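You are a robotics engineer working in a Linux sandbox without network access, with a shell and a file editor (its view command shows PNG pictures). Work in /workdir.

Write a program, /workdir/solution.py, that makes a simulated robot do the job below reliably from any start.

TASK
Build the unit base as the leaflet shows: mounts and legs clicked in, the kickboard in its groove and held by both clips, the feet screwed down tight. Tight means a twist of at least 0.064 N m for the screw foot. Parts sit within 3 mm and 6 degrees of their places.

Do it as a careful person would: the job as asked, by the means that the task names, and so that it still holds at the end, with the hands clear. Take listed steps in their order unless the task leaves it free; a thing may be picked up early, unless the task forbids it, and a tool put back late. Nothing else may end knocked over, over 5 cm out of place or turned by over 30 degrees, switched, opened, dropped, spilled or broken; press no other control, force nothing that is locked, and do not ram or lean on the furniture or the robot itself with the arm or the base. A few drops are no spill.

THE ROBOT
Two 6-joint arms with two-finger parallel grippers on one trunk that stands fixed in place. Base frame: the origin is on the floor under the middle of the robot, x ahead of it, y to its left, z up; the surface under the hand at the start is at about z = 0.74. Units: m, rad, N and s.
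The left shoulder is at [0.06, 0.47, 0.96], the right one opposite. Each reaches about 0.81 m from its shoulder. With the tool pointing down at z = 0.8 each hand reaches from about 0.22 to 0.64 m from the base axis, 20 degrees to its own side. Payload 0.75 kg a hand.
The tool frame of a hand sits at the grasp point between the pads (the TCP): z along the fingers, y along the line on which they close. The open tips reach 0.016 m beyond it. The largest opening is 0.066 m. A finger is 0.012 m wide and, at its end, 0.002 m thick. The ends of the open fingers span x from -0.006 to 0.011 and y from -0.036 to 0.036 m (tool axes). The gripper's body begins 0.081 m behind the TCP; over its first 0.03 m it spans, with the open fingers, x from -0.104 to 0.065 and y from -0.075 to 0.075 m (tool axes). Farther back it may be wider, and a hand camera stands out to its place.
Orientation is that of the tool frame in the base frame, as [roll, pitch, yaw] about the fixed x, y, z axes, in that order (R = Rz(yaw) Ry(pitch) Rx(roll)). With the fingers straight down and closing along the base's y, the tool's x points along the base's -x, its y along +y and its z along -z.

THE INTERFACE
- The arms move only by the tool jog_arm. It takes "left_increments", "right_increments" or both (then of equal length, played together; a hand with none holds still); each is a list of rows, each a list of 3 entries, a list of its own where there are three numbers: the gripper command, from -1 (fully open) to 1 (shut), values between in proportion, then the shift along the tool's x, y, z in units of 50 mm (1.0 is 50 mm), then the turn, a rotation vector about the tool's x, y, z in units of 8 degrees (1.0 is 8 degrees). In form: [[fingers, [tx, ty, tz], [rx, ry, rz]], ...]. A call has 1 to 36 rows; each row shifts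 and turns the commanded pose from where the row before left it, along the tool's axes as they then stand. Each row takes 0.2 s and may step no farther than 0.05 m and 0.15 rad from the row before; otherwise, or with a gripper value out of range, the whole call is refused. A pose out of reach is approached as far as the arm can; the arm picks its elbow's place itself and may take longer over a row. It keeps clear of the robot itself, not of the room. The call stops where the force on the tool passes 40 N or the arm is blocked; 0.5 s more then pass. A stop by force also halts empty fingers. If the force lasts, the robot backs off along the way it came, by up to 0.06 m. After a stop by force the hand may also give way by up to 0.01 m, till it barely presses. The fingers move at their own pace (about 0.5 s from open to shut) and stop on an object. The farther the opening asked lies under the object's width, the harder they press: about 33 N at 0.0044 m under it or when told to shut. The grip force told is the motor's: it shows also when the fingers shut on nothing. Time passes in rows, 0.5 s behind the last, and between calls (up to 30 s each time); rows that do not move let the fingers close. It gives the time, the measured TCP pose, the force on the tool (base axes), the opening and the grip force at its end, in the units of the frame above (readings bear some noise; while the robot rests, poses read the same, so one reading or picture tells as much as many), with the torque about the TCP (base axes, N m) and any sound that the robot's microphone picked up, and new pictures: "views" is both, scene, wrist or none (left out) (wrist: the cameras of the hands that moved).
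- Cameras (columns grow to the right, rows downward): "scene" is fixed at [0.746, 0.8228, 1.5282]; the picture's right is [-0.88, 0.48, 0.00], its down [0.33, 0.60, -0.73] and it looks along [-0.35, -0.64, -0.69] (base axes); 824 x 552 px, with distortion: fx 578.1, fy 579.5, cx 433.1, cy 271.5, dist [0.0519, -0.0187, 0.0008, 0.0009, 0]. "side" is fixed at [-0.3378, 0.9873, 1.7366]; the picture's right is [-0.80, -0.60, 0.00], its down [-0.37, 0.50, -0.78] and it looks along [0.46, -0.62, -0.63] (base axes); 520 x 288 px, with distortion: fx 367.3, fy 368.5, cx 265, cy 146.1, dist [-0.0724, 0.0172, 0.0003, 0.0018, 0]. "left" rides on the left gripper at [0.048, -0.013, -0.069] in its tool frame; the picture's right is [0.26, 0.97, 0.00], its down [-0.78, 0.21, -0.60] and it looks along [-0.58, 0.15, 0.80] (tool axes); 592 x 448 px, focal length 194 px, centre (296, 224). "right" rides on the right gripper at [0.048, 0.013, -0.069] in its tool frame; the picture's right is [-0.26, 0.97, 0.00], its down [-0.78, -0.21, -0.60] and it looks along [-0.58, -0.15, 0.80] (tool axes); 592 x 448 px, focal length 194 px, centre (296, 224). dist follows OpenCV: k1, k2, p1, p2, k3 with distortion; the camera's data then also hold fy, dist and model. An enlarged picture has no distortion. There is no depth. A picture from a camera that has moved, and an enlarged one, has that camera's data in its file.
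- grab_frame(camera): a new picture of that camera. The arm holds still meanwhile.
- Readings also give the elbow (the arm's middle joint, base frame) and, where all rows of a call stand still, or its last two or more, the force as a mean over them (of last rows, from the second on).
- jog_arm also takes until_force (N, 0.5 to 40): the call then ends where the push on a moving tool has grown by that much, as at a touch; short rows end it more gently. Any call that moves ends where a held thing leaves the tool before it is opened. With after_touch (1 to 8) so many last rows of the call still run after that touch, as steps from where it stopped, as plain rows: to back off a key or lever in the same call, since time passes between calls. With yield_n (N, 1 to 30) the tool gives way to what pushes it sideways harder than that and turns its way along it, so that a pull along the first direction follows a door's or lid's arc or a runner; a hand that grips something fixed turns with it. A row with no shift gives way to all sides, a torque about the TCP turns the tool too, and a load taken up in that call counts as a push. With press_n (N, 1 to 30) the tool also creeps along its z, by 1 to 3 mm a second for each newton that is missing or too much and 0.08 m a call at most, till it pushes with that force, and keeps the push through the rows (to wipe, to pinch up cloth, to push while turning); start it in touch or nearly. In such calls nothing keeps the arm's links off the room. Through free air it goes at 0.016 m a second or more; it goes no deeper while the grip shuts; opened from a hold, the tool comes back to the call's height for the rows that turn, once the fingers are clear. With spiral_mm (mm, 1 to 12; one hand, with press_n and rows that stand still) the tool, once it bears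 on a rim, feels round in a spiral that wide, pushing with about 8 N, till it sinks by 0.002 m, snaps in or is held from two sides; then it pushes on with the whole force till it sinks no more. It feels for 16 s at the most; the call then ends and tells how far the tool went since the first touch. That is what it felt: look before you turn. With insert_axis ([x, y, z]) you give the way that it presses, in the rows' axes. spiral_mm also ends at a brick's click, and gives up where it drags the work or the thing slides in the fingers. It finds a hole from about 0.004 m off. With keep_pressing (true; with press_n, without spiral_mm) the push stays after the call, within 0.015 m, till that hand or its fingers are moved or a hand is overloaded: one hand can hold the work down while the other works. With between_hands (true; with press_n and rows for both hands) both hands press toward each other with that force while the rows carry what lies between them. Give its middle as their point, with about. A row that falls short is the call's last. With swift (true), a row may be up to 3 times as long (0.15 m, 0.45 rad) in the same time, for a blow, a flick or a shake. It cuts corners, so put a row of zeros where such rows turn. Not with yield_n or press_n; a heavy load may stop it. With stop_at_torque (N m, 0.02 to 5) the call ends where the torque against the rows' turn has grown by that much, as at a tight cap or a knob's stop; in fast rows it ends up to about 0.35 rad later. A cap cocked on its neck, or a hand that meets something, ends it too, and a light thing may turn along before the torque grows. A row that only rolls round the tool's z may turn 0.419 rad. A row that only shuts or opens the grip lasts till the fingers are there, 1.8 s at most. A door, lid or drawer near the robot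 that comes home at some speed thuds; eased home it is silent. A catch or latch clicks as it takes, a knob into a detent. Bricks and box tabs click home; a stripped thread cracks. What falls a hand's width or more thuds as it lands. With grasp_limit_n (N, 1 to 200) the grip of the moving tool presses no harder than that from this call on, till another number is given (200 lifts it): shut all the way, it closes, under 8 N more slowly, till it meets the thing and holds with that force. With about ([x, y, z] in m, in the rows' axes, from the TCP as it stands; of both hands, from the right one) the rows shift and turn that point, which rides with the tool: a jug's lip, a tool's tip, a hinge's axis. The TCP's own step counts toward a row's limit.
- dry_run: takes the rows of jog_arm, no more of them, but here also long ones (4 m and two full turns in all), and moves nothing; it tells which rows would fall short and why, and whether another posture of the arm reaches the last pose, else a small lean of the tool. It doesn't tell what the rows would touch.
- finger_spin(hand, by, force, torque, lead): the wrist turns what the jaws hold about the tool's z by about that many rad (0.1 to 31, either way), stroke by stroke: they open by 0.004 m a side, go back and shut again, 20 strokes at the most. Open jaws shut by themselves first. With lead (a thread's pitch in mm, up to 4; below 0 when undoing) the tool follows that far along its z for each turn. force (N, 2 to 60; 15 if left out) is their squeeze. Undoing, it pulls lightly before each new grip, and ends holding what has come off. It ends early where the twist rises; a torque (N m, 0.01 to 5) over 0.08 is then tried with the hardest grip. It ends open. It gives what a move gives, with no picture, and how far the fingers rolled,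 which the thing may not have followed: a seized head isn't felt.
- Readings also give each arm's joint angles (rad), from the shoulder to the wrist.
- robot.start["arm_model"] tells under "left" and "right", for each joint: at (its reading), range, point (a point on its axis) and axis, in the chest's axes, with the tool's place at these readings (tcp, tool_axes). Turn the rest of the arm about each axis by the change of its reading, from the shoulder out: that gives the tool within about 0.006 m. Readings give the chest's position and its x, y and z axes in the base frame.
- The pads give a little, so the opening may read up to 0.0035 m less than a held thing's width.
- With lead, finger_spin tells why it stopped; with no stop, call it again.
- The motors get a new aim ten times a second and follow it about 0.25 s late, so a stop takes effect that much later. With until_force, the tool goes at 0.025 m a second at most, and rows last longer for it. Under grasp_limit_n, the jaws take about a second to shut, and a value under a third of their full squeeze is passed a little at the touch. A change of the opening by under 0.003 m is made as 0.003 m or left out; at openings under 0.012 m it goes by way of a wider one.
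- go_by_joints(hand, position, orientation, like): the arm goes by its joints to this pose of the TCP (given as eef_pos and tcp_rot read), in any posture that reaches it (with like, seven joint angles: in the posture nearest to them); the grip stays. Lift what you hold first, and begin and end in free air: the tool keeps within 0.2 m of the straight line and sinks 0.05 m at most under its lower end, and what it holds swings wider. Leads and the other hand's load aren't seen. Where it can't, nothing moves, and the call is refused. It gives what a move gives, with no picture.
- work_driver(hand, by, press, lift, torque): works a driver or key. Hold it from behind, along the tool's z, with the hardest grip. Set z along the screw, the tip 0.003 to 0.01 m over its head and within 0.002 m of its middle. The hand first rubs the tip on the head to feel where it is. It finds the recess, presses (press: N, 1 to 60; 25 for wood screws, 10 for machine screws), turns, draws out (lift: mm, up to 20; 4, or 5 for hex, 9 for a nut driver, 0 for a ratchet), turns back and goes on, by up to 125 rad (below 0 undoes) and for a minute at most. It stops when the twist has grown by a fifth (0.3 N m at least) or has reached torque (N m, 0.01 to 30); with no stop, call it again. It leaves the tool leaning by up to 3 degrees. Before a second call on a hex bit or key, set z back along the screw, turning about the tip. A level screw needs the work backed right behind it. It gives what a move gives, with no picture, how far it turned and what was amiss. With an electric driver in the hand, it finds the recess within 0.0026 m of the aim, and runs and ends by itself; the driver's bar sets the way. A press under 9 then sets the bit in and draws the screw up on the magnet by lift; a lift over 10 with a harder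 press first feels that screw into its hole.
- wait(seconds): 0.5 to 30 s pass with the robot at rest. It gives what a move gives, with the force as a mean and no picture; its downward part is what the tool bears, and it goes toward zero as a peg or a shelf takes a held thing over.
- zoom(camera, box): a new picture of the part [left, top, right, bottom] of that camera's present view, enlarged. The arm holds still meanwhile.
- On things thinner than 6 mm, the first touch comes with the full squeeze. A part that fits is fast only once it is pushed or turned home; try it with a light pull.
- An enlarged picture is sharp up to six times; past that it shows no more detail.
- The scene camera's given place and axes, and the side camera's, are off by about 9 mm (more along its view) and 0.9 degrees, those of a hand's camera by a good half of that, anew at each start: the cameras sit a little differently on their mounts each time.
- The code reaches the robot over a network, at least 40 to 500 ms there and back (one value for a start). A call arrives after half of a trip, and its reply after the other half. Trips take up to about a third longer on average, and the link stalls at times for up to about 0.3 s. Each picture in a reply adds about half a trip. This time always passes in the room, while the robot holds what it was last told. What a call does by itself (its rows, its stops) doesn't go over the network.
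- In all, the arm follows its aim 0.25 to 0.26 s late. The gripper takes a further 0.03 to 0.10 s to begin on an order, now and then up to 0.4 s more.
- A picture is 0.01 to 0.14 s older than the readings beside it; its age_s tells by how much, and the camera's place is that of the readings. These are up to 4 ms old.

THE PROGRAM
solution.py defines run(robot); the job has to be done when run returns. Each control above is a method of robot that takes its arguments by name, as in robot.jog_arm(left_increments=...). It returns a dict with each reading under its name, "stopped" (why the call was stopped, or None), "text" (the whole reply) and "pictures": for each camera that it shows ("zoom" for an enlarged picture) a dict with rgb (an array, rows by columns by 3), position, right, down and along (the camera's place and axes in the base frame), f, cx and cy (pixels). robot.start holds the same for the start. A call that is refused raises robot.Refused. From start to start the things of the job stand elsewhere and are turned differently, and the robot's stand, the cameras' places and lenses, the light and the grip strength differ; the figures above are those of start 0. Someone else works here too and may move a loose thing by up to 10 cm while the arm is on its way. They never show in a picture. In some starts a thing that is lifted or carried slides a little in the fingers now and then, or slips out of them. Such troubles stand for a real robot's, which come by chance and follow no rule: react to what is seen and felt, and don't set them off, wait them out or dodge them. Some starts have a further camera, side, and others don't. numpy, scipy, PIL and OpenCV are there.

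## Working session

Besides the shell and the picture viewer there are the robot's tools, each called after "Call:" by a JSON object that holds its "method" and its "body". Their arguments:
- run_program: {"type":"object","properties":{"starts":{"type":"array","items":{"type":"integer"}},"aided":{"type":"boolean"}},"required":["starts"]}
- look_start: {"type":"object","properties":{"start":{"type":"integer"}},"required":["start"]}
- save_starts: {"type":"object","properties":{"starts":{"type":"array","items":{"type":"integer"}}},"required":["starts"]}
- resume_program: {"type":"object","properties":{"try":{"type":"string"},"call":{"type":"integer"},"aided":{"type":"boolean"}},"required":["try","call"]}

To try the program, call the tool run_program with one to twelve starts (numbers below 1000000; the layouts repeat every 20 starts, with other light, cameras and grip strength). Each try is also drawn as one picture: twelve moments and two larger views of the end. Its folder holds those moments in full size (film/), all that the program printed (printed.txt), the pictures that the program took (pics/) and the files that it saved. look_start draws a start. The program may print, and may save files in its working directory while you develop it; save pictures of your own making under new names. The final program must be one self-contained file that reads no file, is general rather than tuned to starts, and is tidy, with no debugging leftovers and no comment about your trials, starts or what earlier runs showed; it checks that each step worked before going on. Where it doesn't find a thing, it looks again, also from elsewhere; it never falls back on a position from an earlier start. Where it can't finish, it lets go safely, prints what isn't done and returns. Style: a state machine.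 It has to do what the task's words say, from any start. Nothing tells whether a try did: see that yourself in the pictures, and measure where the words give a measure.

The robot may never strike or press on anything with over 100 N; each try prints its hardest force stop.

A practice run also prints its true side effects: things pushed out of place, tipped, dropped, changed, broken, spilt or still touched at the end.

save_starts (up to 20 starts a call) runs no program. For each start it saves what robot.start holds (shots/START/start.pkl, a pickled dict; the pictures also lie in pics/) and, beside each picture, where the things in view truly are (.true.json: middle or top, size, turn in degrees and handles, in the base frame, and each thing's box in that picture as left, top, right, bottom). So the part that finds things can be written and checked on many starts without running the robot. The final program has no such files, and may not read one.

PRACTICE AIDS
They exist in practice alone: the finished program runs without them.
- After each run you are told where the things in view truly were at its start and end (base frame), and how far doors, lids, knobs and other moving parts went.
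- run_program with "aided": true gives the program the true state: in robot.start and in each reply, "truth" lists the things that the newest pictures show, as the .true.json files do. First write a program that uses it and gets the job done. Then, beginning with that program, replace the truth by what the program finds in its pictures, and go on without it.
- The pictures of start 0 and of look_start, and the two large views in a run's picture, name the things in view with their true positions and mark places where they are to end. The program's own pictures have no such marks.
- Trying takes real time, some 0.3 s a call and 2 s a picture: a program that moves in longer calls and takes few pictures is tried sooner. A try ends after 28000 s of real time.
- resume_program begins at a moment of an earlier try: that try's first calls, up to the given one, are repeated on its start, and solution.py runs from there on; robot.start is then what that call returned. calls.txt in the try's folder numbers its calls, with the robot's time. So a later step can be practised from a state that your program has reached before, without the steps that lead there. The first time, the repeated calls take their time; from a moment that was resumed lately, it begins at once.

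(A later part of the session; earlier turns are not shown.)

```bash
cd /workdir && cat src/e_view.py src/f_find.py
```

```text
# ---------------------------------------------------------------------------------- pictures

FINGER = np.array([(-2, 0, 15.5), (8, 0, 15.5), (-2, 2.5, 15.5), (8, 2.5, 15.5), (-22, 0, -55),
                   (28.5, 0, -55), (-22, 36, -55), (28.5, 36, -55), (-30, 2, -72),
                   (-30, 50, -72)]) / 1000


def sample(image, pixels):
    """The image at a two-dimensional array of (column, row) places."""
    return cv2.remap(image, pixels.astype(np.float32), None, cv2.INTER_LINEAR,
                     borderMode=cv2.BORDER_REPLICATE)


def soft(x):
    """A smooth step from 0 to 1 around x = 0."""
    return 0.5 + 0.5 * np.tanh(x / 2)


class View:
    """A picture from a hand camera, with the posture in which it was taken."""

    def __init__(self, picture, arm):
        arm.pose = camera_of(picture) @ inv(arm.nominal_eye)
        self.arm, self.q, self.width = arm, arm.joints(), float(arm.read('width'))
        self.rgb = picture['rgb']
        self.f, self.centre = picture['f'], np.array([picture['cx'], picture['cy']]) - 0.5
        self.size = np.array(self.rgb.shape[1::-1])
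        self.load = [place(arm.tool(), solid) for solid in arm.load]
        self.update()

    def update(self):
        """Takes over the arm's present calibration."""
        self.camera = self.arm.tool_at(self.q) @ self.arm.eye
        self.to_camera = inv(self.camera)
        self.classes = None
        hidden = self.blank()
        for side in (1, -1):
            finger = (FINGER + [0, self.width / 2, 0]) * [1, side, 1]
            fill_hull(hidden, self.project(place(inv(self.arm.eye), finger)))
        hidden[max(int(self.centre[1] + 0.72 * self.f), 0):] = 1
        self.hidden = grown(hidden, 1 + 0.012 * self.f)

    def blank(self):
        return np.zeros(self.rgb.shape[:2], np.uint8)

    def project(self, seen):
        return self.centre + self.f * seen[..., :2] / np.maximum(seen[..., 2:], 1e-3)

    def pixels(self, points):
        return self.project(place(self.to_camera, points))

    def depth(self, points):
        return place(self.to_camera, points)[..., 2]

    def shows(self, points, hidden):
        """Which points lie in the picture and are not hidden."""
        pixels = self.pixels(points)
        inside = ((pixels > 3) & (pixels < self.size - 4)).all(-1) & (self.depth(points) > 0.02)
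        cells = np.clip(np.round(pixels), 0, self.size - 1).astype(int)
        return inside & (hidden[cells[..., 1], cells[..., 0]] == 0)

    def ahead(self, points):
        """The corners of a convex solid, once all that is not before the camera is cut off."""
        depth = self.depth(points) - 0.012
        near, far = points[depth <= 0], points[depth > 0, None]
        share = depth[depth > 0, None] / (depth[depth > 0, None] - depth[depth <= 0])
        return np.vstack([far[:, 0], (far + share[..., None] * (near - far)).reshape(-1, 3)])

    def cover(self, solids):
        """The pixels that convex solids cover."""
        image = self.blank()
        for points in map(self.ahead, solids):
            if len(points):
                fill_hull(image, self.pixels(points))
        return image

    def likeness(self, colour):
        """How much each pixel looks like a colour, from 0 to 1."""
        if self.classes is None:
            self.classes = {name: np.uint8(255 * image + 0.5)
                            for name, image in colour_classes(self).items()}
        return self.classes[colour] / np.float32(255)


def shades(view):
    return np.log(cv2.GaussianBlur(np.float32(view.rgb), (0, 0), 0.8) + 8)


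def learn_colours(arm, views, floor):
    """Notes how the table's wood and the white floor board look to an arm's camera."""
    wood, white = [], []
    for view in views:
        top = view.cover([place(floor, FLOOR_BLOCK)]) > 0
        near = view.cover([place(floor, FLOOR_BLOCK * [1.6, 1.6, 1])]) > 0
        colours = shades(view)
        white.append(colours[top & (view.hidden == 0)])
        wood.append(colours[near & ~top & (view.hidden == 0)])
    wood, white = np.concatenate(wood), np.median(np.concatenate(white), 0)
    arm.wood = np.median(wood[(wood - white) @ [1, 0, -1] > 0.25], 0)
    arm.white = white[0] - arm.wood[0]


def colour_classes(view):
    """The likeness to each colour, judged against the table's wood."""
    red, green, blue = np.moveaxis(shades(view) - view.arm.wood.astype(np.float32), -1, 0)
    warm = red - blue
    greenish = soft((0.37 * warm - (red - green) - 0.06) / 0.012) * soft((red + 1.1) / 0.1)
    dull = soft((0.25 * np.maximum(-0.9 - red, 0) - 0.2 - warm) / 0.04) * (1 - greenish)
    white = soft((red - 0.7 * float(view.arm.white) + 0.03) / 0.03)
    orange = soft((warm - 0.2) / 0.04)
    return {'black': dull * soft((-0.4 - red) / 0.08),
            'grey': dull * soft((red + 0.65) / 0.1) * (1 - white),
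            'orange': orange,
            'green': greenish,
            'pale': dull * soft((red + 0.4) / 0.1),
            'white': dull * white,
            'wood': (1 - dull - greenish) * (1 - orange)}


def own_likeness(view, colour, body, hidden):
    """The likeness to a part's colour; where the part is large, to the shades it shows here."""
    likeness = view.likeness(colour)
    inside, around = (body > 0) & (hidden == 0), (grown(body, 30) > body) & (hidden == 0)
    bare = view.likeness('wood') + view.likeness('white')
    if min(inside.sum(), around.sum()) < 3000 or bare[inside].mean() > 0.6:
        return likeness
    bins = shades(view) @ [[7, 20, 30], [0, 0, -30], [0, -20, 0]] + [-12, 8, 10]
    bins = np.clip(bins, 0, 31).astype(int) @ [1024, 32, 1]
    inner, outer = (ndimage.gaussian_filter(
        np.bincount(bins[region], minlength=32 ** 3).reshape(32, 32, 32) / region.sum(), 0.7
    ).ravel()[bins] for region in (inside, around))
    return np.float32((inner + 2e-4 * likeness) / (inner + outer + 2e-4))


def peak_along(offsets, slope, score):
    """For each row, the place of the best-scoring local maximum of slope, and its score."""
    peaks = np.zeros(slope.shape, bool)
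    peaks[:, 2:-2] = (slope[:, 2:-2] >= slope[:, 1:-3]) & (slope[:, 2:-2] > slope[:, 3:-1])
    score = np.where(peaks, score, 0) * np.exp(-0.5 * (offsets / (offsets[-1] - 3)) ** 2)
    rows, best = np.arange(len(slope)), np.clip(score.argmax(1), 1, len(offsets) - 2)
    before, top, after = (slope[rows, best + k] for k in (-1, 0, 1))
    between = 0.5 * (before - after) / np.minimum(before - 2 * top + after, -1e-6)
    return offsets[best] + np.clip(between, -1, 1) * (offsets[1] - offsets[0]), score[rows, best]


def across(pixels, normals, reach):
    """Offsets along the normals of edge pixels, and the pixels there."""
    offsets = np.arange(-reach - 4, reach + 4.01, 0.5 if reach < 12 else 1.0)
    return offsets, pixels[:, None] + offsets[:, None] * normals[:, None]


def slope_along(image, offsets, line):
    stride = offsets[1] - offsets[0]
    return np.gradient(cv2.GaussianBlur(sample(image, line), (7, 1), 0.6 / stride), stride, axis=1)


class FloorEdges:
    """The rim, the groove and the holes of the floor board's white upper face."""

    pivot = np.zeros(3)

    def __init__(self):
        x, y = FLOOR_HALF
        loops = [np.array([(-x, low), (x, low), (x, high), (-x, high)])
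                 for low, high in ((GROOVE[1], y), (-y, GROOVE[0]))]
        angle = -np.arange(20) * np.pi / 10
        loops += [hole + HOLE_RADIUS * np.c_[np.cos(angle), np.sin(angle)] for hole in HOLES]
        points, ways = [], []
        for loop in loops:
            for start, end in zip(loop, np.roll(loop, -1, 0)):
                count = max(int(norm(end - start) / 0.004), 1)
                points += [start + (end - start) * (k + 0.5) / count for k in range(count)]
                ways += [unit(end - start)] * count
        self.points, self.ways = (np.pad(rows, ((0, 0), (0, 1))) for rows in (points, ways))

    def outline(self, view, pose, hidden):
        shown = view.shows(place(pose, self.points), hidden)
        points = self.points[shown]
        pixels = view.pixels(place(pose, points))
        way = unit(view.pixels(place(pose, points + 1e-4 * self.ways[shown])) - pixels)
        return points, pixels, way[:, ::-1] * [-1, 1]

    @staticmethod
    def search(view, pixels, normals, reach, hidden):
        blue = np.float32(view.rgb[..., 2])
        offsets, line = across(pixels, normals, reach)
        slope = -slope_along(blue, offsets, line)
        inner, outer = (sample(blue, line + k * normals[:, None]) for k in (-2.5, 2.5))
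        white = np.percentile(inner.max(1), 70)
        fits = (inner > 0.55 * white) & (outer < 0.8 * inner) & (sample(hidden, line) == 0)
        shift, score = peak_along(offsets, slope, slope * fits)
        return shift, score > 0.03 * white, len(pixels)


class PartEdges:
    """The silhouette of a part against whatever has another colour, above some height."""

    def __init__(self, kind, above):
        self.kind, self.above, self.pivot = kind, above, np.array([0.0, 0.0, kind.holds[0][0]])
        self.likeness = {}

    def outline(self, view, pose, hidden):
        points, normals = [np.zeros((0, 3))], [np.zeros((0, 2))]
        solids = [place(pose, hull) for hull in self.kind.hulls]
        for piece in filter(len, map(view.ahead, solids)):
            depth, pixels = view.depth(piece), view.pixels(piece)
            hull = cv2.convexHull(pixels.astype(np.float32), returnPoints=False)[:, 0]
            start, end = hull, np.roll(hull, -1)
            sides = pixels[end] - pixels[start]
            run = np.r_[0, np.cumsum(norm(sides, axis=1))]
            marks = np.arange(0, run[-1], np.clip(run[-1] / 80, 2, 5))
            side = np.searchsorted(run, marks, 'right') - 1
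            share = (marks - run[side]) / np.diff(run)[side]
            start, end = start[side], end[side]
            share = share * depth[start] / (share * depth[start] + (1 - share) * depth[end])
            points.append(piece[start] + share[:, None] * (piece[end] - piece[start]))
            normals.append(unit(sides[side])[:, ::-1] * [1, -1])
        points, normals = np.concatenate(points), np.concatenate(normals)
        pixels, body = view.pixels(points), view.cover(solids)
        if view not in self.likeness:
            self.likeness[view] = own_likeness(view, self.kind.colour, body, hidden)
        beyond = np.clip(np.round(pixels + 2.5 * normals), 0, view.size - 1).astype(int)
        keep = (view.shows(points, hidden) & (body[beyond[:, 1], beyond[:, 0]] == 0)
                & (points[:, 2] > self.above))
        return place(inv(pose), points[keep]), pixels[keep], normals[keep]

    def search(self, view, pixels, normals, reach, hidden):
        offsets, line = across(pixels, normals, reach)
        slope = norm(slope_along(np.float32(view.rgb), offsets, line), axis=2)
        inner, outer = (sample(self.likeness[view], line + k * normals[:, None]) for k in (-2.5, 2.5))
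        score = np.sqrt(slope) * inner * (1.15 - outer) * (sample(hidden, line) == 0)
        shift, score = peak_along(offsets, slope, score)
        blends = (score <= 0.25) & (outer[:, len(offsets) // 2] > 0.5)
        return shift, score > 0.25, len(pixels) - 0.6 * blends.sum()


@dataclass
class Fit:
    pose: np.ndarray
    matched: int = 0          # edge points found where the pose puts them
    expected: float = np.inf  # edge points that should be in view
    doubt: np.ndarray = None  # covariance of the pose, in the model's axes

    @property
    def share(self):
        return self.matched / max(self.expected, 1)


def fit_edges(model, views, guess, spread, reaches, masks=None, axes=np.eye(4)):
    """Moves a model from a guess till its edges lie on those in the pictures.

    spread: how far off the guess may be, along and about the axes. reaches: how far (mm) edges
    are sought in each round. masks: the pixels to leave out, for each view. Fitted along with
    the pose are how much bright areas bloom and, of several views, a small shift of each.
    """
    pivot, turn = at(*model.pivot), np.kron(np.eye(2), (inv(axes) @ guess)[:3, :3])
    wobble = 0.0007 if len(views) > 1 else 1e-6
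    stiff = block_diag(turn.T / np.square(spread) @ turn, 1 / 0.25 ** 2,
                       np.eye(3 * len(views)) / wobble ** 2)
    nudges = pivot @ np.array([pose_of(step) for step in 1e-5 * np.eye(6)]) @ inv(pivot)
    pose, shifts = guess, np.zeros((len(views), 3))
    for reach in reaches:
        pairs, expected = [], 0
        for k, view in enumerate(views):
            seen, hidden = pose @ at(*shifts[k]), masks[k] if masks else view.hidden
            points, pixels, normals = model.outline(view, seen, hidden)
            if len(points) > 4:
                scale = 1000 * view.depth(place(seen, points)) / view.f
                shift, found, count = model.search(
                    view, pixels, normals, max(2.0, round(reach / np.median(scale))), hidden)
                targets = pixels + shift[:, None] * normals
                pairs.append((k, points[found], targets[found], normals[found], scale[found]))
                expected += count
        if sum(len(pair[1]) for pair in pairs) < 12:
            return Fit(guess, 0, expected)

        def misses(poses):
            return np.concatenate([
                ((targets - views[k].pixels(place(poses, points + shifts[k]))) * normals).sum(-1)
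                * scale for k, points, targets, normals, scale in pairs], -1)

        pixel, bloom = np.concatenate([pair[4] for pair in pairs]), 0.0
        owner = np.concatenate([np.eye(len(views))[[k] * len(points)] for k, points, *_ in pairs])
        for power in (1, 1, 2, 2):
            miss = misses(pose)
            slope = (miss - misses(pose @ nudges)) / 1e-5
            slope = np.vstack([slope, pixel, *(owner.T[:, None] * slope[:3])])
            miss = miss - bloom * pixel
            weight = (1 + (miss / np.maximum(reach / 3, 0.7 * pixel)) ** 2) ** -power
            weight *= min(1, 60 / len(miss)) / (0.12 + 0.25 * pixel + 0.03 * reach) ** 2
            strayed = np.r_[step_of(inv(guess @ pivot) @ pose @ pivot), bloom, shifts.ravel()]
            doubt = inv(slope * weight @ slope.T + stiff)
            step = doubt @ (slope * weight @ miss - stiff @ strayed)
            pose, bloom = pose @ pivot @ pose_of(step) @ inv(pivot), bloom + step[6]
            shifts += step[7:].reshape(-1, 3)
    matched = int((abs(misses(pose) - bloom * pixel) < 0.35 + 0.6 * pixel).sum())
    return Fit(pose, matched, expected, doubt[:6, :6])


FLOOR_EDGES = FloorEdges()
FLOOR_TOP = TABLE + FLOOR_THICKNESS
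FREE = [0.03] * 3 + [0.1] * 3


def levelled(floor):
    """A pose of the floor board, laid flat on the table."""
    return at(*floor[:2, 3], FLOOR_TOP) @ rz(yaw_of(floor))


def level_points(height):
    """Every other grid cell, at a height."""
    cells = GRID[::2, ::2]
    return np.dstack([cells, np.full(cells.shape[:2], height)])


def seen_from_above(view, image, height):
    """An image laid on the level plane at a height, and which cells of it the view shows."""
    points = level_points(height)
    return sample(image, view.pixels(points)), view.shows(points, view.hidden)


def fit_floor_widely(view, guesses):
    fits = [fit_edges(FLOOR_EDGES, [view], guess, FREE, (36, 24, 15, 9, 6, 4, 3))
            for guess in guesses]
    return max(fits, key=lambda fit: fit.matched)


def find_floor(view, before):
    """Looks for the floor board anywhere in a view, turned about as before where that is known."""
    blue = np.float32(view.rgb[..., 2])
    level, shown = seen_from_above(view, blue, FLOOR_TOP)
    white = np.clip((level / np.percentile(level[shown], 98) - 0.65) / 0.1, -1, 1) * shown
    cells = 2 * CELL * (np.stack(np.indices((101, 101)), -1) - 50)
    peaks = []
    for yaw in np.radians(np.arange(0, 90, 7.5)):
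        outside = abs(cells @ rz(yaw)[:2, :2]).max(-1) - FLOOR_HALF.mean()
        stamp = np.where(outside < 0, 1.0, -1.5 * (outside < 0.03))
        score = cv2.filter2D(white.astype(np.float32), -1, stamp, borderType=cv2.BORDER_CONSTANT)
        row, column = np.unravel_index(score.argmax(), score.shape)
        peaks.append((score.max(), yaw, *GRID[2 * row, 2 * column]))
    guesses = [at(x, y, FLOOR_TOP) @ rz(yaw + quarter * np.pi / 2)
               for _, yaw, x, y in sorted(peaks)[-2:] for quarter in range(4)]
    return fit_floor_widely(view, [guess for guess in guesses
                                   if before is None or guess[:3, 0] @ before[:3, 0] > 0.7])


def calibrate(arms, sightings, floor):
    """Finds each arm's errors and the floor's pose from (view, floor in camera, doubt) triples.

    Returns the floor's pose and how far (mm) each sighting lies from it.
    """
    spread = np.r_[0.05, 0.05, 0.002, 0.1,
                   np.tile(np.repeat([0.015, 0.05, 0.006, 0.005, 0.003, 0.005], 3), len(arms))]
    level = levelled(floor)
    least_doubt = np.diag(np.repeat([0.0002, 0.0005], 3) ** 2)
    weights = np.array([inv(np.linalg.cholesky(doubt + least_doubt)) for *_, doubt in sightings])

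    def adopt(x):
        for arm, errors in zip(arms, (x * spread)[4:].reshape(len(arms), -1)):
            arm.adopt(errors)
        return level @ at(*(x * spread)[:3]) @ rz(x[3] * spread[3])

    def misses(x):
        pose = adopt(x)
        return step_of(inv([view.arm.tool_at(view.q) @ view.arm.eye @ seen
                            for view, seen, _ in sightings]) @ pose)

    def weighted(x):
        miss = (weights @ misses(x)[..., None])[..., 0]
        return np.r_[np.ravel(miss / (1 + (miss ** 2).sum(1, keepdims=True) / 9) ** 0.35), x]

    x = least_squares(weighted, np.zeros(len(spread)), method='lm', ftol=1e-4).x
    return adopt(x), 1000 * norm(misses(x) * [1, 1, 1, 0.15, 0.15, 0.15], axis=1)


# ---------------------------------------------------------------------------- finding things

VOXEL = 2 * CELL
LEVELS = TABLE + VOXEL * (np.arange(36) + 0.5)
COLOURS = ('black', 'grey', 'orange', 'green', 'pale')
AT_REST = (0.01, 0.01, 0.004, 0.004, 0.004, 0.3)


def carve(views, floor):
    """How surely each voxel over the table is filled with each colour, or is bare."""
    votes = np.zeros((len(LEVELS), *GRID[::2, ::2].shape[:2], len(COLOURS) + 1), np.float32)
    for view in views:
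        board = view.likeness('white') * view.cover([place(floor, FLOOR_BLOCK)])
        image = np.dstack([view.likeness(colour) * (1 - board) for colour in COLOURS]
                          + [view.likeness('wood') + board]) * (1 - view.hidden[..., None])
        for level, height in enumerate(LEVELS):
            points = level_points(height)
            distance = norm(points - spot(view.camera), axis=-1)
            weight = view.shows(points, view.hidden) * np.minimum(0.3 / distance, 1) ** 4
            votes[level] += sample(image, view.pixels(points)) * weight[..., None]
    bare, other = votes[..., -1], votes[..., :4].sum(-1)
    filled = {colour: votes[..., k] / (0.7 * votes[..., k] + 0.3 * np.maximum(other, votes[..., 4])
                                       + 2 * bare + 0.15) for k, colour in enumerate(COLOURS)}
    return filled | {'bare': bare / (votes.sum(-1) + 0.02)}


def fine(cells):
    """A map of voxel columns on the finer grid."""
    return cells.repeat(2, 0).repeat(2, 1)


def find_table(filled):
    """The grid cells of the table top, as far as it was seen."""
    wood = cv2.morphologyEx(np.uint8(filled['bare'][0] > 0.6), cv2.MORPH_OPEN, np.ones((9, 9)))
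    return footprint(GRID[fine(wood) > 0])


def find_leaflet(filled, table):
    """Heights over the large pale thing on the table: a tent that rises from its near edge."""
    pale = (filled['pale'][0] > 0.4) & ndimage.binary_erosion(table[::2, ::2], iterations=4)
    base = fine(cv2.morphologyEx(np.uint8(pale), cv2.MORPH_OPEN, np.ones((13, 13)))) > 0
    if not base.any():
        return np.zeros(GRID_SHAPE)
    depth = CELL * np.cumsum(grown(np.uint8(footprint(GRID[base])), 4), 0, dtype=float)
    return np.minimum(TABLE + 2 * depth, 0.94)


def find_holders(views, allowed):
    """The wooden blocks that hold mounts and feet; they are a little lighter than the table."""
    total, count = 0.0, 1e-3
    for view in views:
        bright = shades(view)[..., 2] - view.arm.wood[2]
        seen, shown = seen_from_above(view, np.dstack([bright, view.likeness('wood')]), 0.7565)
        distance = norm(level_points(TABLE) - spot(view.camera), axis=-1)
        weight = shown * (seen[..., 1] > 0.8) * (distance < 0.45)
        total, count = total + weight * seen[..., 0], count + weight
    wood = np.float32(count > 1.5)
    cells = VOXEL * (np.stack(np.indices((57, 57)), -1) - 28)
    yaws, scores = np.radians(np.arange(0, 90, 5)), []
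    for yaw in yaws:
        local, sides = cells @ rz(yaw)[:2, :2], []
        for along, out in ((X, Y), (X, -Y), (Y, X), (Y, -X)):
            means = []
            for middle in (0.066, 0.086):
                strip = np.float32((abs(local @ along[:2]) < 0.07)
                                   & (abs(local @ out[:2] - middle) < 0.008))
                means.append(cv2.filter2D(np.float32(total / count * wood), -1, strip)
                             / (cv2.filter2D(wood, -1, strip) + 8))
            sides.append(np.tanh((means[0] - means[1]) / 0.3))
        scores.append((np.mean(sides, 0) + np.min(sides, 0)) / 2)
    best = np.max(scores, 0) * (cv2.blur(wood, (27, 27)) > 0.6) * allowed[::2, ::2]
    peaks = np.argwhere((best > 0.42) & (best == ndimage.maximum_filter(best, 55)))
    peaks = sorted(peaks, key=lambda peak: best[tuple(peak)])[-2:]
    return [place(at(*GRID[2 * row, 2 * column], TABLE)
                  @ rz(yaws[np.argmax(scores, 0)[row, column]]), HOLDER) for row, column in peaks]


def voxels_of(points):
    """Level, row and column of the voxels that hold some points."""
    cells = np.round((points - [*GRID_LOW, LEVELS[0]]) / VOXEL).astype(int)[..., [2, 0, 1]]
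    return np.clip(cells, 0, [len(LEVELS) - 1, GRID_SHAPE[0] // 2 - 1, GRID_SHAPE[1] // 2 - 1])


def probes_of(kind):
    """Points within a part, and points in a shell around it."""
    low, high = kind.corners.min(0) - 0.012, kind.corners.max(0) + 0.012
    points = np.random.default_rng(0).uniform(low, high, (4000, 3))
    planes = [ConvexHull(piece).equations for piece in kind.pieces]
    outside = np.min([(points @ plane[:, :3].T + plane[:, 3]).max(1) for plane in planes], 0)
    return points[outside < 0][:200], points[(outside > 0.004) & (outside < 0.011)][:200]


def proposals(kind, tilt, filled, allowed):
    """(score, pose) for the ways in which a part at some tilt fits the filled voxels."""
    places = GRID[::2, ::2][allowed[::2, ::2] & (filled[2:7].max(0) > 0.4)]
    places = np.concatenate([np.c_[places, np.full(len(places), z)] for z in (0.743, FLOOR_TOP)])
    turns = 1 if kind.round and tilt % 180 == 0 else 72 if kind is KICKBOARD else 18
    inner, shell = probes_of(kind)
    for yaw in np.arange(turns) * 2 * np.pi / turns:
        pose = kind.resting(tilt, yaw)
        inside, around = (filled[tuple(voxels_of(places[:, None] + place(pose, points)).T)]
                          for points in (inner, shell))
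        scores = inside.mean(0) - 0.7 * around.mean(0)
        yield from zip(scores[scores > 0.17], at(*places[scores > 0.17].T) @ pose)


def unlike(kind, poses):
    """The first few poses that differ clearly from each other; a leg also end for end."""
    chosen, axis = [], 2 if kind.round else 1
    for pose in poses[:300]:
        if all(pose[:3, axis] @ other[:3, axis] < 0.85 or abs(pose - other)[2, 3] > 0.01
               for other in chosen):
            chosen += [pose, pose @ kind.flip] if kind is LEG else [pose]
    return chosen[:10 if kind is CLIP else 4]


def masks_for(kind, pose, views, others):
    """For each view, the pixels in which other things hide a part or look like it."""
    solids = [(solid, other.colour == kind.colour or k >= len(other.pieces))
              for other, where in others for k, solid in enumerate(solids_of(other, where))]
    masks = []
    for view in views:
        eye = spot(view.camera)
        cover = view.cover(solid for solid, alike in solids if alike
                           or norm(solid.mean(0) - eye) < norm(spot(pose, kind.middle) - eye))
        masks.append(view.hidden | grown(cover, 1 + 0.006 * view.f))
    return masks


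def fit_part(kind, guess, views, others, spread, above=0.0, axes=np.eye(4)):
    return fit_edges(PartEdges(kind, above), views, guess, spread, (7, 4, 2.5, 1.5),
                     masks_for(kind, guess, views, others), axes)


def fit_resting(kind, guess, views, others, support, spread=AT_REST):
    """Fits a part that rests on something; the fit is void where the part would float."""
    under = support[footprint(place(guess, kind.corners))]
    fit = fit_part(kind, guess, views, others, spread, np.median(under) - 0.002)
    lowest = place(fit.pose, kind.corners)[:, 2].min()
    return fit if TABLE - 0.006 < lowest < under.max() + 0.0065 else Fit(guess)


def merit(kind, fit):
    """Ranks fits. A foot's stem is seldom seen, so a foot is rather taken to stand on it."""
    return fit.matched * fit.share * (1.3 if kind is FOOT and tilt_of(fit.pose) < 1.2 else 1.0)


def turn_rails(pose, views):
    """The kickboard's pose, turned so that its rails lie on the side where dark is seen."""
    def darkness(pose):
        faces = place(pose, block((-108, -92, 92, 108), [15], (52, 64, 76)))
        return np.median([0] + [sample(view.likeness('black'), view.pixels(faces)[None]).mean()
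                                for view in views if view.shows(faces, view.hidden).mean() > 0.4
                                and spot(inv(pose) @ view.camera)[1] > 0.04])
    return max(pose, pose @ rz(np.pi), key=darkness)


def find_parts(views, filled, allowed, support, seated, wanted):
    """The wanted loose parts. The likeliest place is checked against the edges, then the next."""
    ways = [(kind, tilt) for kind in KINDS if kind in wanted for tilt in kind.tilts]
    options = sorted(((score, way, pose) for way in ways
                      for score, pose in proposals(*way, filled[way[0].colour], allowed)),
                     key=lambda option: -option[0])
    middles = np.array([spot(pose, way[0].middle) for _, way, pose in options]).reshape(-1, 3)
    colours = np.array([way[0].colour for _, way, _ in options])
    found, wanted = [], list(wanted)

    def near(kind, pose):
        local = place(inv(pose), middles)
        beyond = local - np.clip(local, kind.corners.min(0), kind.corners.max(0))
        return norm(beyond, axis=1) < 0.011

    def best_fit(group, least):
        middle = middles[group[:1]]
        close = sorted((view for view in views if view.shows(middle, view.hidden)[0]),
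                       key=lambda view: norm(spot(view.camera) - middle))[:6]
        fits = [(way[0], fit_resting(way[0], guess, close, seated + found, support))
                for way in ways if way[0] in wanted
                for guess in unlike(way[0], [options[k][2] for k in group if options[k][1] == way])]
        return max(((kind, fit) for kind, fit in fits if fit.share > least and fit.matched > 60),
                   key=lambda pair: merit(*pair), default=(None, None))

    for least in (0.72, 0.55):
        unexplained = np.ones(len(options), bool)
        for kind, pose in seated + found:
            unexplained &= ~near(kind, pose)
        for _ in range(len(wanted) + 8):
            unexplained &= np.isin(colours, [kind.colour for kind in wanted])
            if not unexplained.any():
                break
            _, (kind, _), pose = options[unexplained.argmax()]
            group = np.flatnonzero(unexplained & near(kind, pose) & (colours == kind.colour))
            unexplained[group] = False
            kind, fit = best_fit(group, least)
            if fit:
                found.append((kind, turn_rails(fit.pose, views) if kind is KICKBOARD else fit.pose))
                wanted.remove(kind)
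                unexplained &= ~near(kind, fit.pose)
    return [Part(kind, pose) for kind, pose in found]
```

```bash
cd /workdir && cat src/g_plan.py src/h_robot.py
```

```text
# ------------------------------------------------------------------------------------ planning

TURNS = rz(np.arange(36) * np.pi / 18)
LEANS = np.array([0] + [sign * lean for lean in (10, 20, 30, 40, 50, 60, 75, 90, 110, 130)
                        for sign in (1, -1)])
HOVER = 0.02
LIFT = at(z=0.045)
STROKE = np.linspace(-2.7, 2.7, 39)
KICKBOARD_LEAN = at(y=-0.004) @ rx(0.15) @ at(y=0.008)


@dataclass(eq=False)
class Move:
    """One pick and put. It ends in a seat, or else at a free place for a new grasp."""
    arm: Arm
    part: Part
    held: np.ndarray  # the part's pose in the tool frame
    width: float      # of the part between the jaws
    opening: float    # of the jaws as they come around it
    goal: np.ndarray  # the part's pose at the end, in the floor board's frame
    seat: Seat
    origin: np.ndarray = None  # the tool's pose where it took the part
    failures: int = 0
    landings: list = field(default_factory=list)  # where it has come down on the seat's rim
    drift: np.ndarray = 0.0  # how far it tends to stray from its aim on the way down


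class Grips:
    """The ways to take a kind of part: tool poses in the part's frame, up to its own symmetry.

    nipping: a leg may also be nipped by one end with the very fingertips, which reach farther.
    """

    def __init__(self, kind, nipping=False):
        turns = ([0] if kind.round else [0, 180] if kind is KICKBOARD
                 else [side + skew for side in (90, 270) for skew in (0, -15, 15, -30, 30)])
        rows = [(turn, lean, height, width, 0) for height, width, steepest in kind.holds
                for lean in LEANS[abs(LEANS) <= steepest] for turn in turns]
        if nipping and kind is LEG:
            rows += lattice((0, 2.5, 5, 7.5), (-100, -90, -80, 80, 90, 100), (0.01, 0.075),
                            [0.032], [1]).tolist()
        turn, lean, height, self.widths, nip = np.array(rows, float).T
        self.kind, self.openings = kind, self.widths + np.where(nip, 0.005, JAW_ROOM)
        self.tools = (rz(np.radians(turn)) @ at(z=height) @ ry(np.radians(180 - lean))
                      @ at(*-PAD) @ at(z=-0.006 * nip))
        self.penalty = (0.15 * (height != height[0]) + 0.3 * np.sin(2 * np.radians(turn)) ** 2
                        + 5 * nip)

    def rate(self, arms, space, pose, hover):
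        """For each arm and grip, the least cost of holding the part at a pose, and the tool there.

        hover: a displacement of the part that has to be in reach as well.
        """
        tools = pose @ TURNS[:None if self.kind.round else 1, None] @ self.tools
        costs = np.zeros((len(arms),) + tools.shape[:2])
        for arm, cost in zip(arms, costs):
            q = arm.joints_for(tools)
            cost += (0.6 * arm.strain(q) + 0.6 * arm.strain(arm.joints_for(hover @ tools))
                     + 0.5 * (1 + tools[..., 2, 2]) + 2 * tools[..., 2, 1] ** 2)
            cost[tools[..., 2, 2] > -0.4] = np.inf
            for opening in set(self.openings):
                check = np.isfinite(cost) & (self.openings == opening)
                cost[check] += space.crowding(arm, q[check], opening)
        return costs.min(1), tools[costs.argmin(1), np.arange(len(self.tools))]

    def rate_resting(self, arms, space, pose):
        return self.rate(arms, space, pose, LIFT)

    def rate_seat(self, arms, space, pose):
        """As rate, for pressing the part into a seat, which is surer with an upright tool."""
        lean = pose @ KICKBOARD_LEAN @ inv(pose) if self.kind is KICKBOARD else np.eye(4)
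        costs, tools = self.rate(arms, space, pose, at(z=self.kind.entry + HOVER) @ lean)
        return costs + 3.5 * (1 + tools[..., 2, 2]) + 0.2 * (tools[..., 2, 0] > 0.05), tools


def free_places(work, space):
    """A few roomy places on the table, well apart and as near to both arms as may be."""
    room = CELL * ndimage.distance_transform_edt(work.table & (space.heights < TABLE + 0.002))
    points = lattice(np.arange(0.24, 0.62, 0.01), np.arange(-0.45, 0.45, 0.01), [TABLE])
    points = points[look_up(room, points) > 0.05]
    worth = 3 * np.minimum(look_up(room, points), 0.08) - norm(points - (0.35, 0, TABLE), axis=1)
    chosen = []
    for point in points[np.argsort(-worth)]:
        if all(norm(point - other) > 0.09 for other in chosen):
            chosen.append(point)
    return [at(*point) for point in chosen[:6]]


def stations(work, kind, space):
    """Free poses in which a part can be set down for a new grasp, upright or on its side."""
    if kind is KICKBOARD:
        return []
    table = free_places(work, space)
    small = lattice((-0.09, -0.045, 0, 0.045, 0.09), (-0.055, 0.01, 0.08))
    poses = [where @ kind.resting(0, yaw) for yaw in np.arange(1 if kind.round else 4) * np.pi / 2
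             for where in [*work.floor @ at(*small.T), *table]]
    poses += [where @ kind.resting(tilt, yaw) for tilt in kind.tilts if 80 < tilt < 120
              for where in [*work.floor @ at(y=[-0.035, 0.05]), *table]
              for yaw in np.arange(12) * np.pi / 6]
    corners = place(np.array(poses), kind.corners)
    corners[..., 2] = corners[..., 2].min(1, keepdims=True)
    return [pose for pose, gap in zip(poses, space.gap(corners, 25)) if gap > -0.004]


def rate_taking(work, grips, part):
    """For each arm and grip, the cost of picking a part up, and the tool's pose for it."""
    costs, tools = grips.rate_resting(work.arms, work.space(without=[part]), part.pose)
    return costs + grips.penalty + 0.4 * part.failures * work.random.random(costs.shape), tools


def cheapest_move(work, grips, takes, puts):
    """The best move from some (part, costs, tools) to some (seat, costs, tools), or None."""
    totals = np.array([[take[1] + put[1] for put in puts] for take in takes])
    if not np.isfinite(totals).any():
        return None
    which, end, side, grip = np.unravel_index(totals.argmin(), totals.shape)
    (part, _, take_tools), (seat, _, put_tools) = takes[which], puts[end]
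    held = inv(take_tools[side, grip]) @ part.pose
    return Move(work.arms[side], part, held, grips.widths[grip], grips.openings[grip],
                inv(work.floor) @ put_tools[side, grip] @ held, seat)


def plan_move(work, parts, seats):
    """The first move on the cheapest way of one of the parts into one of the seats, or None.

    A part goes first if it would be hard to get at once these seats are filled.
    """
    grips, arms = Grips(parts[0].kind, work.nipping), work.arms
    space = work.space(without=parts if len(parts) == 1 else ())
    takes = [(part, *rate_taking(work, grips, part)) for part in parts]
    puts = [(seat, *grips.rate_seat(arms, space, work.seat_pose(seat))) for seat in seats]
    onward = np.min([costs for _, costs, _ in puts], 0)
    hardest = max((costs + onward).min() for _, costs, _ in takes)
    places = stations(work, grips.kind, space) if hardest > 1.2 else []
    if places:
        rests, tools = zip(*(grips.rate_resting(arms, space, pose) for pose in places))
        rests = np.array(rests) + 0.5 * grips.penalty
        for _ in range(3):
            costs = rests + 1.0 + (rests + onward).min((1, 2), keepdims=True)
            onward = np.minimum(onward, costs.min(0))
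        puts += zip(itertools.repeat(None), costs, tools)
    later = Space(work.space(without=parts).heights,
                  [solid for seat in seats for solid in solids_of(seat.kind, work.seat_pose(seat))])
    takes = [(part, costs - min(grips.rate_resting(arms, later, part.pose)[0].min(), 8), tools)
             for part, costs, tools in takes]
    return cheapest_move(work, grips, takes, puts)


def plan_aside(work, part):
    """A move that puts a part out of the way, somewhere else on the table; or None."""
    grips, space = Grips(part.kind), work.space(without=[part])
    puts = [(None, *grips.rate_resting(work.arms, space, pose))
            for pose in stations(work, part.kind, space)
            if norm(spot(pose) - spot(part.pose)) > 0.15 and not work.is_on_floor(pose)]
    puts = [(seat, costs + costs.min(), tools) for seat, costs, tools in puts]
    return cheapest_move(work, grips, [(part, *rate_taking(work, grips, part))], puts)


def plan_put(work, move, seats):
    """Gives the part in hand a new goal: a seat, else a free place, else where it came from."""
    grips, space, arms = Grips(move.part.kind), work.space(), [move.arm]
    grips.tools, grips.openings = inv(move.held)[None], np.array([move.opening])
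    options = [(0, seat, grips.rate_seat(arms, space, work.seat_pose(seat))) for seat in seats]
    options += [(5, None, grips.rate_resting(arms, space, pose))
                for pose in stations(work, grips.kind, space)]
    corners = [place(pose, grips.kind.corners) for pose in (move.part.pose, move.origin @ move.held)]
    back = at(z=corners[0][:, 2].min() - corners[1][:, 2].min()) @ move.origin
    options += [(20, None, (np.zeros((1, 1)), back[None, None]))]
    _, move.seat, (_, tools) = min(options, key=lambda option: option[0] + option[2][0].item())
    move.goal, move.landings = inv(work.floor) @ tools[0, 0] @ move.held, []


def plan_hold(work, seats, shift=np.zeros(3)):
    """The best way to take hold of the part in one of some seats, and to keep it over a shift."""
    options = []
    for seat in seats:
        grips, pose = Grips(seat.kind), work.floor @ (seat.local if seat.done else seat.seen)
        costs, tools = grips.rate(work.arms, work.space(without=[seat]), pose, at(*shift) @ LIFT)
        costs += grips.penalty + 2 * (1 + tools[..., 2, 2])
        side, grip = np.unravel_index(costs.argmin(), costs.shape)
        lever = spot(pose) - spot(work.floor)
        options.append((costs.min() + 8 * norm(np.cross(lever, unit(shift))[2]) - 3 * lever @ unit(shift),
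                        Move(work.arms[side], Part(seat.kind, pose), inv(tools[side, grip]) @ pose,
                             grips.widths[grip], grips.openings[grip], seat.local, seat)))
    cost, move = min(options, key=lambda option: option[0], default=(np.inf, None))
    return move if np.isfinite(cost) else None


def likeliest_mouth(play, landings):
    """Where a seat's mouth most likely is, now that some places were found to be rim."""
    places = play * lattice(*[np.linspace(-5, 5, 31)] * 2, [0])

    def opens_at(points):
        return np.exp(-(norm((points[..., None, :] - places)[..., :2], axis=-1) / play) ** 4)

    belief = np.exp(-norm(places, axis=1) / 0.0005)
    for landing in landings:
        belief *= 1 - 0.85 * opens_at(landing)
    return places[(opens_at(places) @ belief).argmax()]


def drawn_back(tool, distance):
    """A tool pose raised as steeply as a part between the open jaws allows."""
    return at(*distance * unit(Z - tool[2, 1] * tool[:3, 1])) @ tool


def screwing_posture(arm, foot):
    """The posture at the start of a stroke: the tool's axis on that of an upright foot."""
    return np.r_[arm.joints_for(arm.facing(spot(foot) + (FOOT.holds[0][0] + PAD[2]) * Z))[:5], STROKE[0]]


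def plan_screwing(work, seat):
    """The arm that can turn the foot in a seat, or None."""
    def strain(arm):
        return arm.strain(screwing_posture(arm, at(z=0.02) @ work.floor @ seat.local))
    arm = min(work.arms, key=strain)
    return arm if np.isfinite(strain(arm)) else None


def clear_shifts(work, stride):
    """The shifts over which the floor board stays on the table and touches nothing."""
    shifts = stride * lattice(np.arange(-0.18 // stride, 0.061 / stride),
                              np.arange(-0.14 // stride, 0.141 / stride), [0])
    loose = Space(work.ground, [solid for part in work.parts
                                for solid in solids_of(part.kind, part.pose)])
    cells = CELL * (np.stack(np.indices((181, 181)), -1) - 90)
    stamp = np.float32((abs(cells @ work.floor[:2, :2]) < FLOOR_HALF + 0.008).all(-1))
    overlap = cv2.filter2D(np.float32(loose.heights > TABLE + 0.002), -1, stamp)
    swept = look_up(overlap, spot(work.floor) + shifts[:, None] * np.linspace(0, 1, 30)[:, None])
    holes = place(work.floor, np.pad(HOLES, ((0, 0), (0, 1)))) + shifts[:, None]
    borne = look_up(ndimage.binary_erosion(work.table, iterations=5), holes).all(1)
    nearest = 0.33 if work.open_seats()[0].kind is FOOT else 0.35
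    return shifts[borne & (np.diff(swept, axis=1) < 0.5).all(1)
                  & (work.floor[0, 3] + shifts[:, 0] > nearest)]


def plan_shift(work):
    """A clear shift of the floor board that brings its open seats within easy reach, or None.

    The kickboard creeps along its groove when the board is dragged, so the board is put right
    for the feet before it goes in.
    """
    kind, shifts = work.open_seats()[0].kind, np.vstack([np.zeros(3), clear_shifts(work, 0.005)])
    easy, bearable = (0.6, 0.02) if kind.snaps else (0.548, 0.005 if kind is KICKBOARD else 0.022)
    beyond = 0.0
    for seat in work.seats:
        if seat.kind in (KICKBOARD, FOOT) and not seat.done:
            points = spot(work.seat_pose(seat), -0.02 * Y * (seat.kind is KICKBOARD)) + shifts
            reach = np.min([norm((points - arm.shoulder)[:, :2], axis=1) for arm in work.arms], 0)
            beyond = np.hypot(beyond, np.maximum(reach - (easy if seat.kind is FOOT else 0.6), 0))
    best = (beyond + 0.03 * norm(shifts, axis=1)).argmin()
    gain = beyond[0] - beyond[best]
    return shifts[best] if beyond[0] > bearable and gain > (0.02 if kind.snaps else 0.004) else None


def plan_drag(work, shift):
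    """A hold on a bare mount or leg and the first stretch of a shift of the board, or None."""
    if shift is None:
        return None
    tops = {tuple(seat.local[:2, 3]): seat for seat in work.seats if seat.filled}
    shift = shift / np.ceil(norm(shift) / 0.07)
    move = plan_hold(work, [seat for seat in tops.values() if seat.done and seat.kind.snaps], shift)
    return move and (move, shift)


def clearances(work, parts):
    """The changes after which one of some parts could be picked up, the most useful first.

    Each is a shift of the floor board and None, or None and a loose part that has to go.
    """
    grips, options = Grips(parts[0].kind, work.nipping), []
    changes = [(shift, None) for shift in clear_shifts(work, 0.02) if shift.any()]
    changes += [(None, other) for other in work.parts if other not in parts
                and min(norm(spot(other.pose) - spot(part.pose)) for part in parts) < 0.25]
    for shift, other in changes:
        trial = copy.copy(work)
        trial.parts = [part for part in work.parts if part is not other]
        trial.floor = work.floor if other else at(*shift) @ work.floor
        cost = min(rate_taking(trial, grips, part)[0].min() for part in parts)
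        options.append((cost + (0.8 if other else 5 * norm(shift)), shift, other))
    return [option[1:] for option in sorted(options, key=lambda option: option[0])
            if np.isfinite(option[0])]


# ------------------------------------------------------------------------ moving and looking

TABLE_POINTS = lattice(np.arange(0.2, 0.82, 0.03), np.arange(-0.75, 0.76, 0.03), [TABLE + 0.02])
ON_THE_TABLE = (0.001, 0.001, 0.0007, 0.003, 0.003, 0.005)
ON_THE_FLOOR = (0.003, 0.003, 0.0004, 0.005, 0.005, 0.005)


class Workplace:
    """The arms, what is known of the things on the table, and the ways to move and look."""

    def __init__(self, robot):
        self.robot = robot
        self.arms = [Arm(robot, 'left'), Arm(robot, 'right')]
        for arm in self.arms:
            arm.sight = View(robot.start['pictures'][arm.side], arm)
        self.active = None
        self.random = np.random.default_rng(0)
        self.floor = self.table = None
        self.seats, self.parts = make_seats(), []
        self.nipping = False  # whether there is no other way left to get at a part
        self.ground = np.maximum(bare_ground(), np.where(GRID[..., 0] < 0.58, 0.86, 0.94))
        self.ground = self.ground.astype(np.float32)

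    # What is known

    def seat_pose(self, seat):
        pose = self.floor @ seat.local
        if seat.kind is FOOT and seat.done:
            pose = pose @ at(z=FOOT_TIGHT - seat.local[2, 3])
        return pose

    def open_seats(self):
        """The seats that are not done in the first step of the leaflet that has any."""
        seats = [seat for seat in self.seats if not seat.done]
        return [seat for seat in seats if seat.kind is seats[0].kind]

    def empty_seats(self, kind):
        return [seat for seat in self.open_seats() if seat.kind is kind and not seat.filled]

    def filled_seats(self, kind):
        return [seat for seat in self.seats if seat.kind is kind and seat.filled]

    def is_on_floor(self, pose):
        return (abs(spot(inv(self.floor) @ pose)[:2]) < FLOOR_HALF).all()

    def things(self, without=()):
        """Kind and pose of each seated or loose part."""
        return ([(seat.kind, self.seat_pose(seat)) for seat in self.seats
                 if seat.filled and seat not in without]
                + [(part.kind, part.pose) for part in self.parts if part not in without])

    def space(self, without=(), parts=True):
        solids = [] if self.floor is None else [place(self.floor, FLOOR_BLOCK)]
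        for kind, pose in self.things(without) if parts else ():
            solids += solids_of(kind, pose)
        return Space(self.ground, solids)

    # Moving

    def travel(self, arm, goal):
        """Brings an arm to a posture, over everything, once the other arm has made room."""
        if self.active not in (arm, None):
            self.park(self.active)
        self.active = arm
        arm.force = np.zeros(3)
        up, across, down = self.space().route(arm, arm.within_range(goal))
        if len(up) > 2:
            arm.follow(up[1:])
        arm.trim = np.zeros(6)
        arm.anchor()
        arm.follow(np.vstack([across[::2], across[-1]]))
        if len(down) > 2:
            arm.follow(down[1:])

    def park(self, arm):
        self.active = arm
        self.travel(arm, arm.joints_for(arm.facing(np.array([0.36, 0.53 * arm.sign, 1.04]))))
        self.active = None

    # Looking

    def view(self, arm):
        return View(self.robot.grab_frame(camera=arm.side)['pictures'][arm.side], arm)

    def close_up(self, arm, points):
        """An enlarged picture of some points."""
        size = arm.sight.size
        pixels = arm.sight.project(place(inv(arm.tool() @ arm.eye), points))
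        low, high = np.clip([pixels.min(0) - 18, pixels.max(0) + 18], 0, size)
        half = size / 2 * np.clip(((high - low) / size).max(), 0.2, 1)
        middle = np.clip((low + high) / 2, half, size - half)
        box = np.r_[middle - half, middle + half].tolist()
        return View(self.robot.zoom(camera=arm.side, box=box)['pictures']['zoom'], arm)

    def outlooks(self, arm, tools, targets):
        """The safe postures among some tool poses, their cameras' places and what they show."""
        postures, space, sight = arm.joints_for(np.array(tools)), self.space(), arm.sight
        postures = postures[arm.strain(postures) < 0.5]
        postures = postures[space.headroom(arm, postures[:, None], 25) > 0.03]
        if not len(postures):
            raise Trouble('no place to look from')
        cameras = arm.tool_at(postures) @ arm.eye
        shown = sight.shows(place(sight.camera @ inv(cameras), targets), sight.hidden)
        return postures, spot(cameras), shown

    def beside(self, arm, tool, point):
        """A tool pose near a given one, from which a point is seen from above, clear of the load."""
        tools = at(*place(TURNS[::2], [0.055 * X])[:, 0].T) @ tool
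        postures, sight = arm.joints_for(tools), arm.sight
        pixels = sight.project(place(inv(tools @ arm.eye), [point]))
        hand = sight.project(place(inv(arm.eye), np.vstack([*arm.load, finger_points(0.035)])))
        room = np.min([norm(pixels - hand, axis=2).min(1), *(pixels[:, 0].T - 10),
                       *(sight.size * [1, 0.55] - pixels[:, 0]).T], 0)
        steepness = unit(spot(tools @ arm.eye) - point)[:, 2]
        merit = np.minimum(room, 45) + 60 * steepness - 10 * arm.strain(postures)
        merit[self.space().headroom(arm, postures[:, None], 7) < 0.005] = -np.inf
        return tools[merit.argmax()] if np.isfinite(merit.max()) else tool

    def visit(self, arm, postures):
        """Goes to each of some postures, with open jaws, and comes to rest there."""
        for q in postures:
            self.travel(arm, q)
            arm.opening = FULL_OPENING
            arm.rest()
            yield q

    def views(self, arm, targets, count, least=0.0):
        """Yields wide views of the targets, from postures unlike each other."""
        draws = self.random.uniform([0.22, -0.08, 0.92, -0.4, -0.4, -1.7],
                                    [0.66, 0.62, 1.06, 0.6, 0.4, 1.7], (900, 6))
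        draws[:, 1] *= arm.sign
        postures, eyes, shown = self.outlooks(
            arm, [arm.facing(draw[:3], *draw[3:]) for draw in draws], targets)
        distance = norm(targets - eyes[:, None], axis=2)
        worth = shown * np.minimum(0.36 / distance, 1) ** 3 * (shown.mean(1)[:, None] >= least)
        traits = np.c_[eyes / 0.25, postures[:, 3:] / 2.5]
        need, novelty, chosen = np.ones(len(targets)), np.ones(len(postures)), []
        for _ in range(count):
            best = (np.sqrt(worth @ need) * novelty).argmax()
            chosen.append(postures[best])
            need = need * (1 - 0.5 * worth[best])
            novelty = np.minimum(novelty, norm(traits - traits[best], axis=1))
        for _ in self.visit(arm, sorted(chosen, key=lambda q: q[0] * arm.sign)):
            yield self.view(arm)

    def close_views(self, arm, kind, pose, thing, count=2):
        """Enlarged, slanting and unhindered views of a part or a filled seat, from several sides."""
        middle, corners = spot(pose, kind.middle), place(pose, kind.corners)
        draws = self.random.uniform([-0.14, -0.04, 0.06, -0.6, -0.6, -2.6],
                                    [0.08, 0.04, 0.2, 0.9, 0.6, 2.6], (1500, 6))
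        targets = corners[::len(corners) // 24]
        postures, eyes, shown = self.outlooks(
            arm, [arm.facing(middle, *draw[3:]) @ at(*-draw[:3]) for draw in draws], targets)
        rays = eyes[:, None] - targets
        along = targets[:, None] + unit(rays)[:, :, None] * np.linspace(0.02, 0.15, 14)[:, None]
        clear = self.space(without=[thing]).gap(along, 2) > 0
        ways, distance = unit(eyes - middle), norm(eyes - middle, axis=1)
        worth = (0.01 + (shown & clear).mean(1)) ** 2 * np.exp(
            -((ways[:, 2] - 0.7) / 0.35) ** 2 - 3 * distance - 0.1 * norm(postures - arm.goal, axis=1))
        chosen = []
        for _ in range(count):
            chosen.append(postures[worth.argmax()])
            worth = worth * np.minimum(norm(ways - ways[worth.argmax()], axis=1), 0.8)
        return [self.close_up(arm, corners) for _ in self.visit(arm, chosen)]

    def fit_floor(self, views, reaches, spread):
        """Fits the floor board near where it was, leaving out what the parts hide."""
        solids = [solid for thing in self.things() for solid in solids_of(*thing)]
        masks = [view.hidden | grown(view.cover(solids + view.load), 5) for view in views]
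        return fit_edges(FLOOR_EDGES, views, levelled(self.floor), spread, reaches, masks)

    def track_floor(self, views):
        """Follows the floor board, which may have slid a little; False if the views disagree."""
        for reaches, looseness in (((5, 3, 2), 1), ((20, 12, 7, 4, 2), [10, 10, 1, 1, 1, 10])):
            fit = self.fit_floor(views, reaches, np.multiply(ON_THE_TABLE, looseness))
            if fit.share > 0.8 or fit.expected < 20:
                self.floor = fit.pose
                return True
        return False

    def below(self, seat):
        """The filled seats that a seat stands on, from the floor board up."""
        return [other for other in self.seats[:self.seats.index(seat)]
                if norm((other.local - seat.local)[:2, 3]) < 0.001]

    def track_post(self, arm, seats, held):
        """Follows the floor board by the parts that stand in one hole; False if they are not seen."""
        main = seats[:2][-1]
        post = replace(main.kind, pieces=[place(inv(main.local) @ seat.local, piece)
                                          for seat in seats for piece in seat.kind.pieces])
        pose, top = self.seat_pose(main), post.holds[0][0] * Z
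        view = self.close_up(arm, place(pose, post.corners))
        fit = fit_part(post, pose, [view], self.things(without=seats) + [held], ON_THE_FLOOR, FLOOR_TOP)
        seen = fit.share > 0.6 and fit.matched > 40
        if seen:
            self.floor = at(*spot(fit.pose, top) - spot(pose, top)) @ self.floor
        return seen
```

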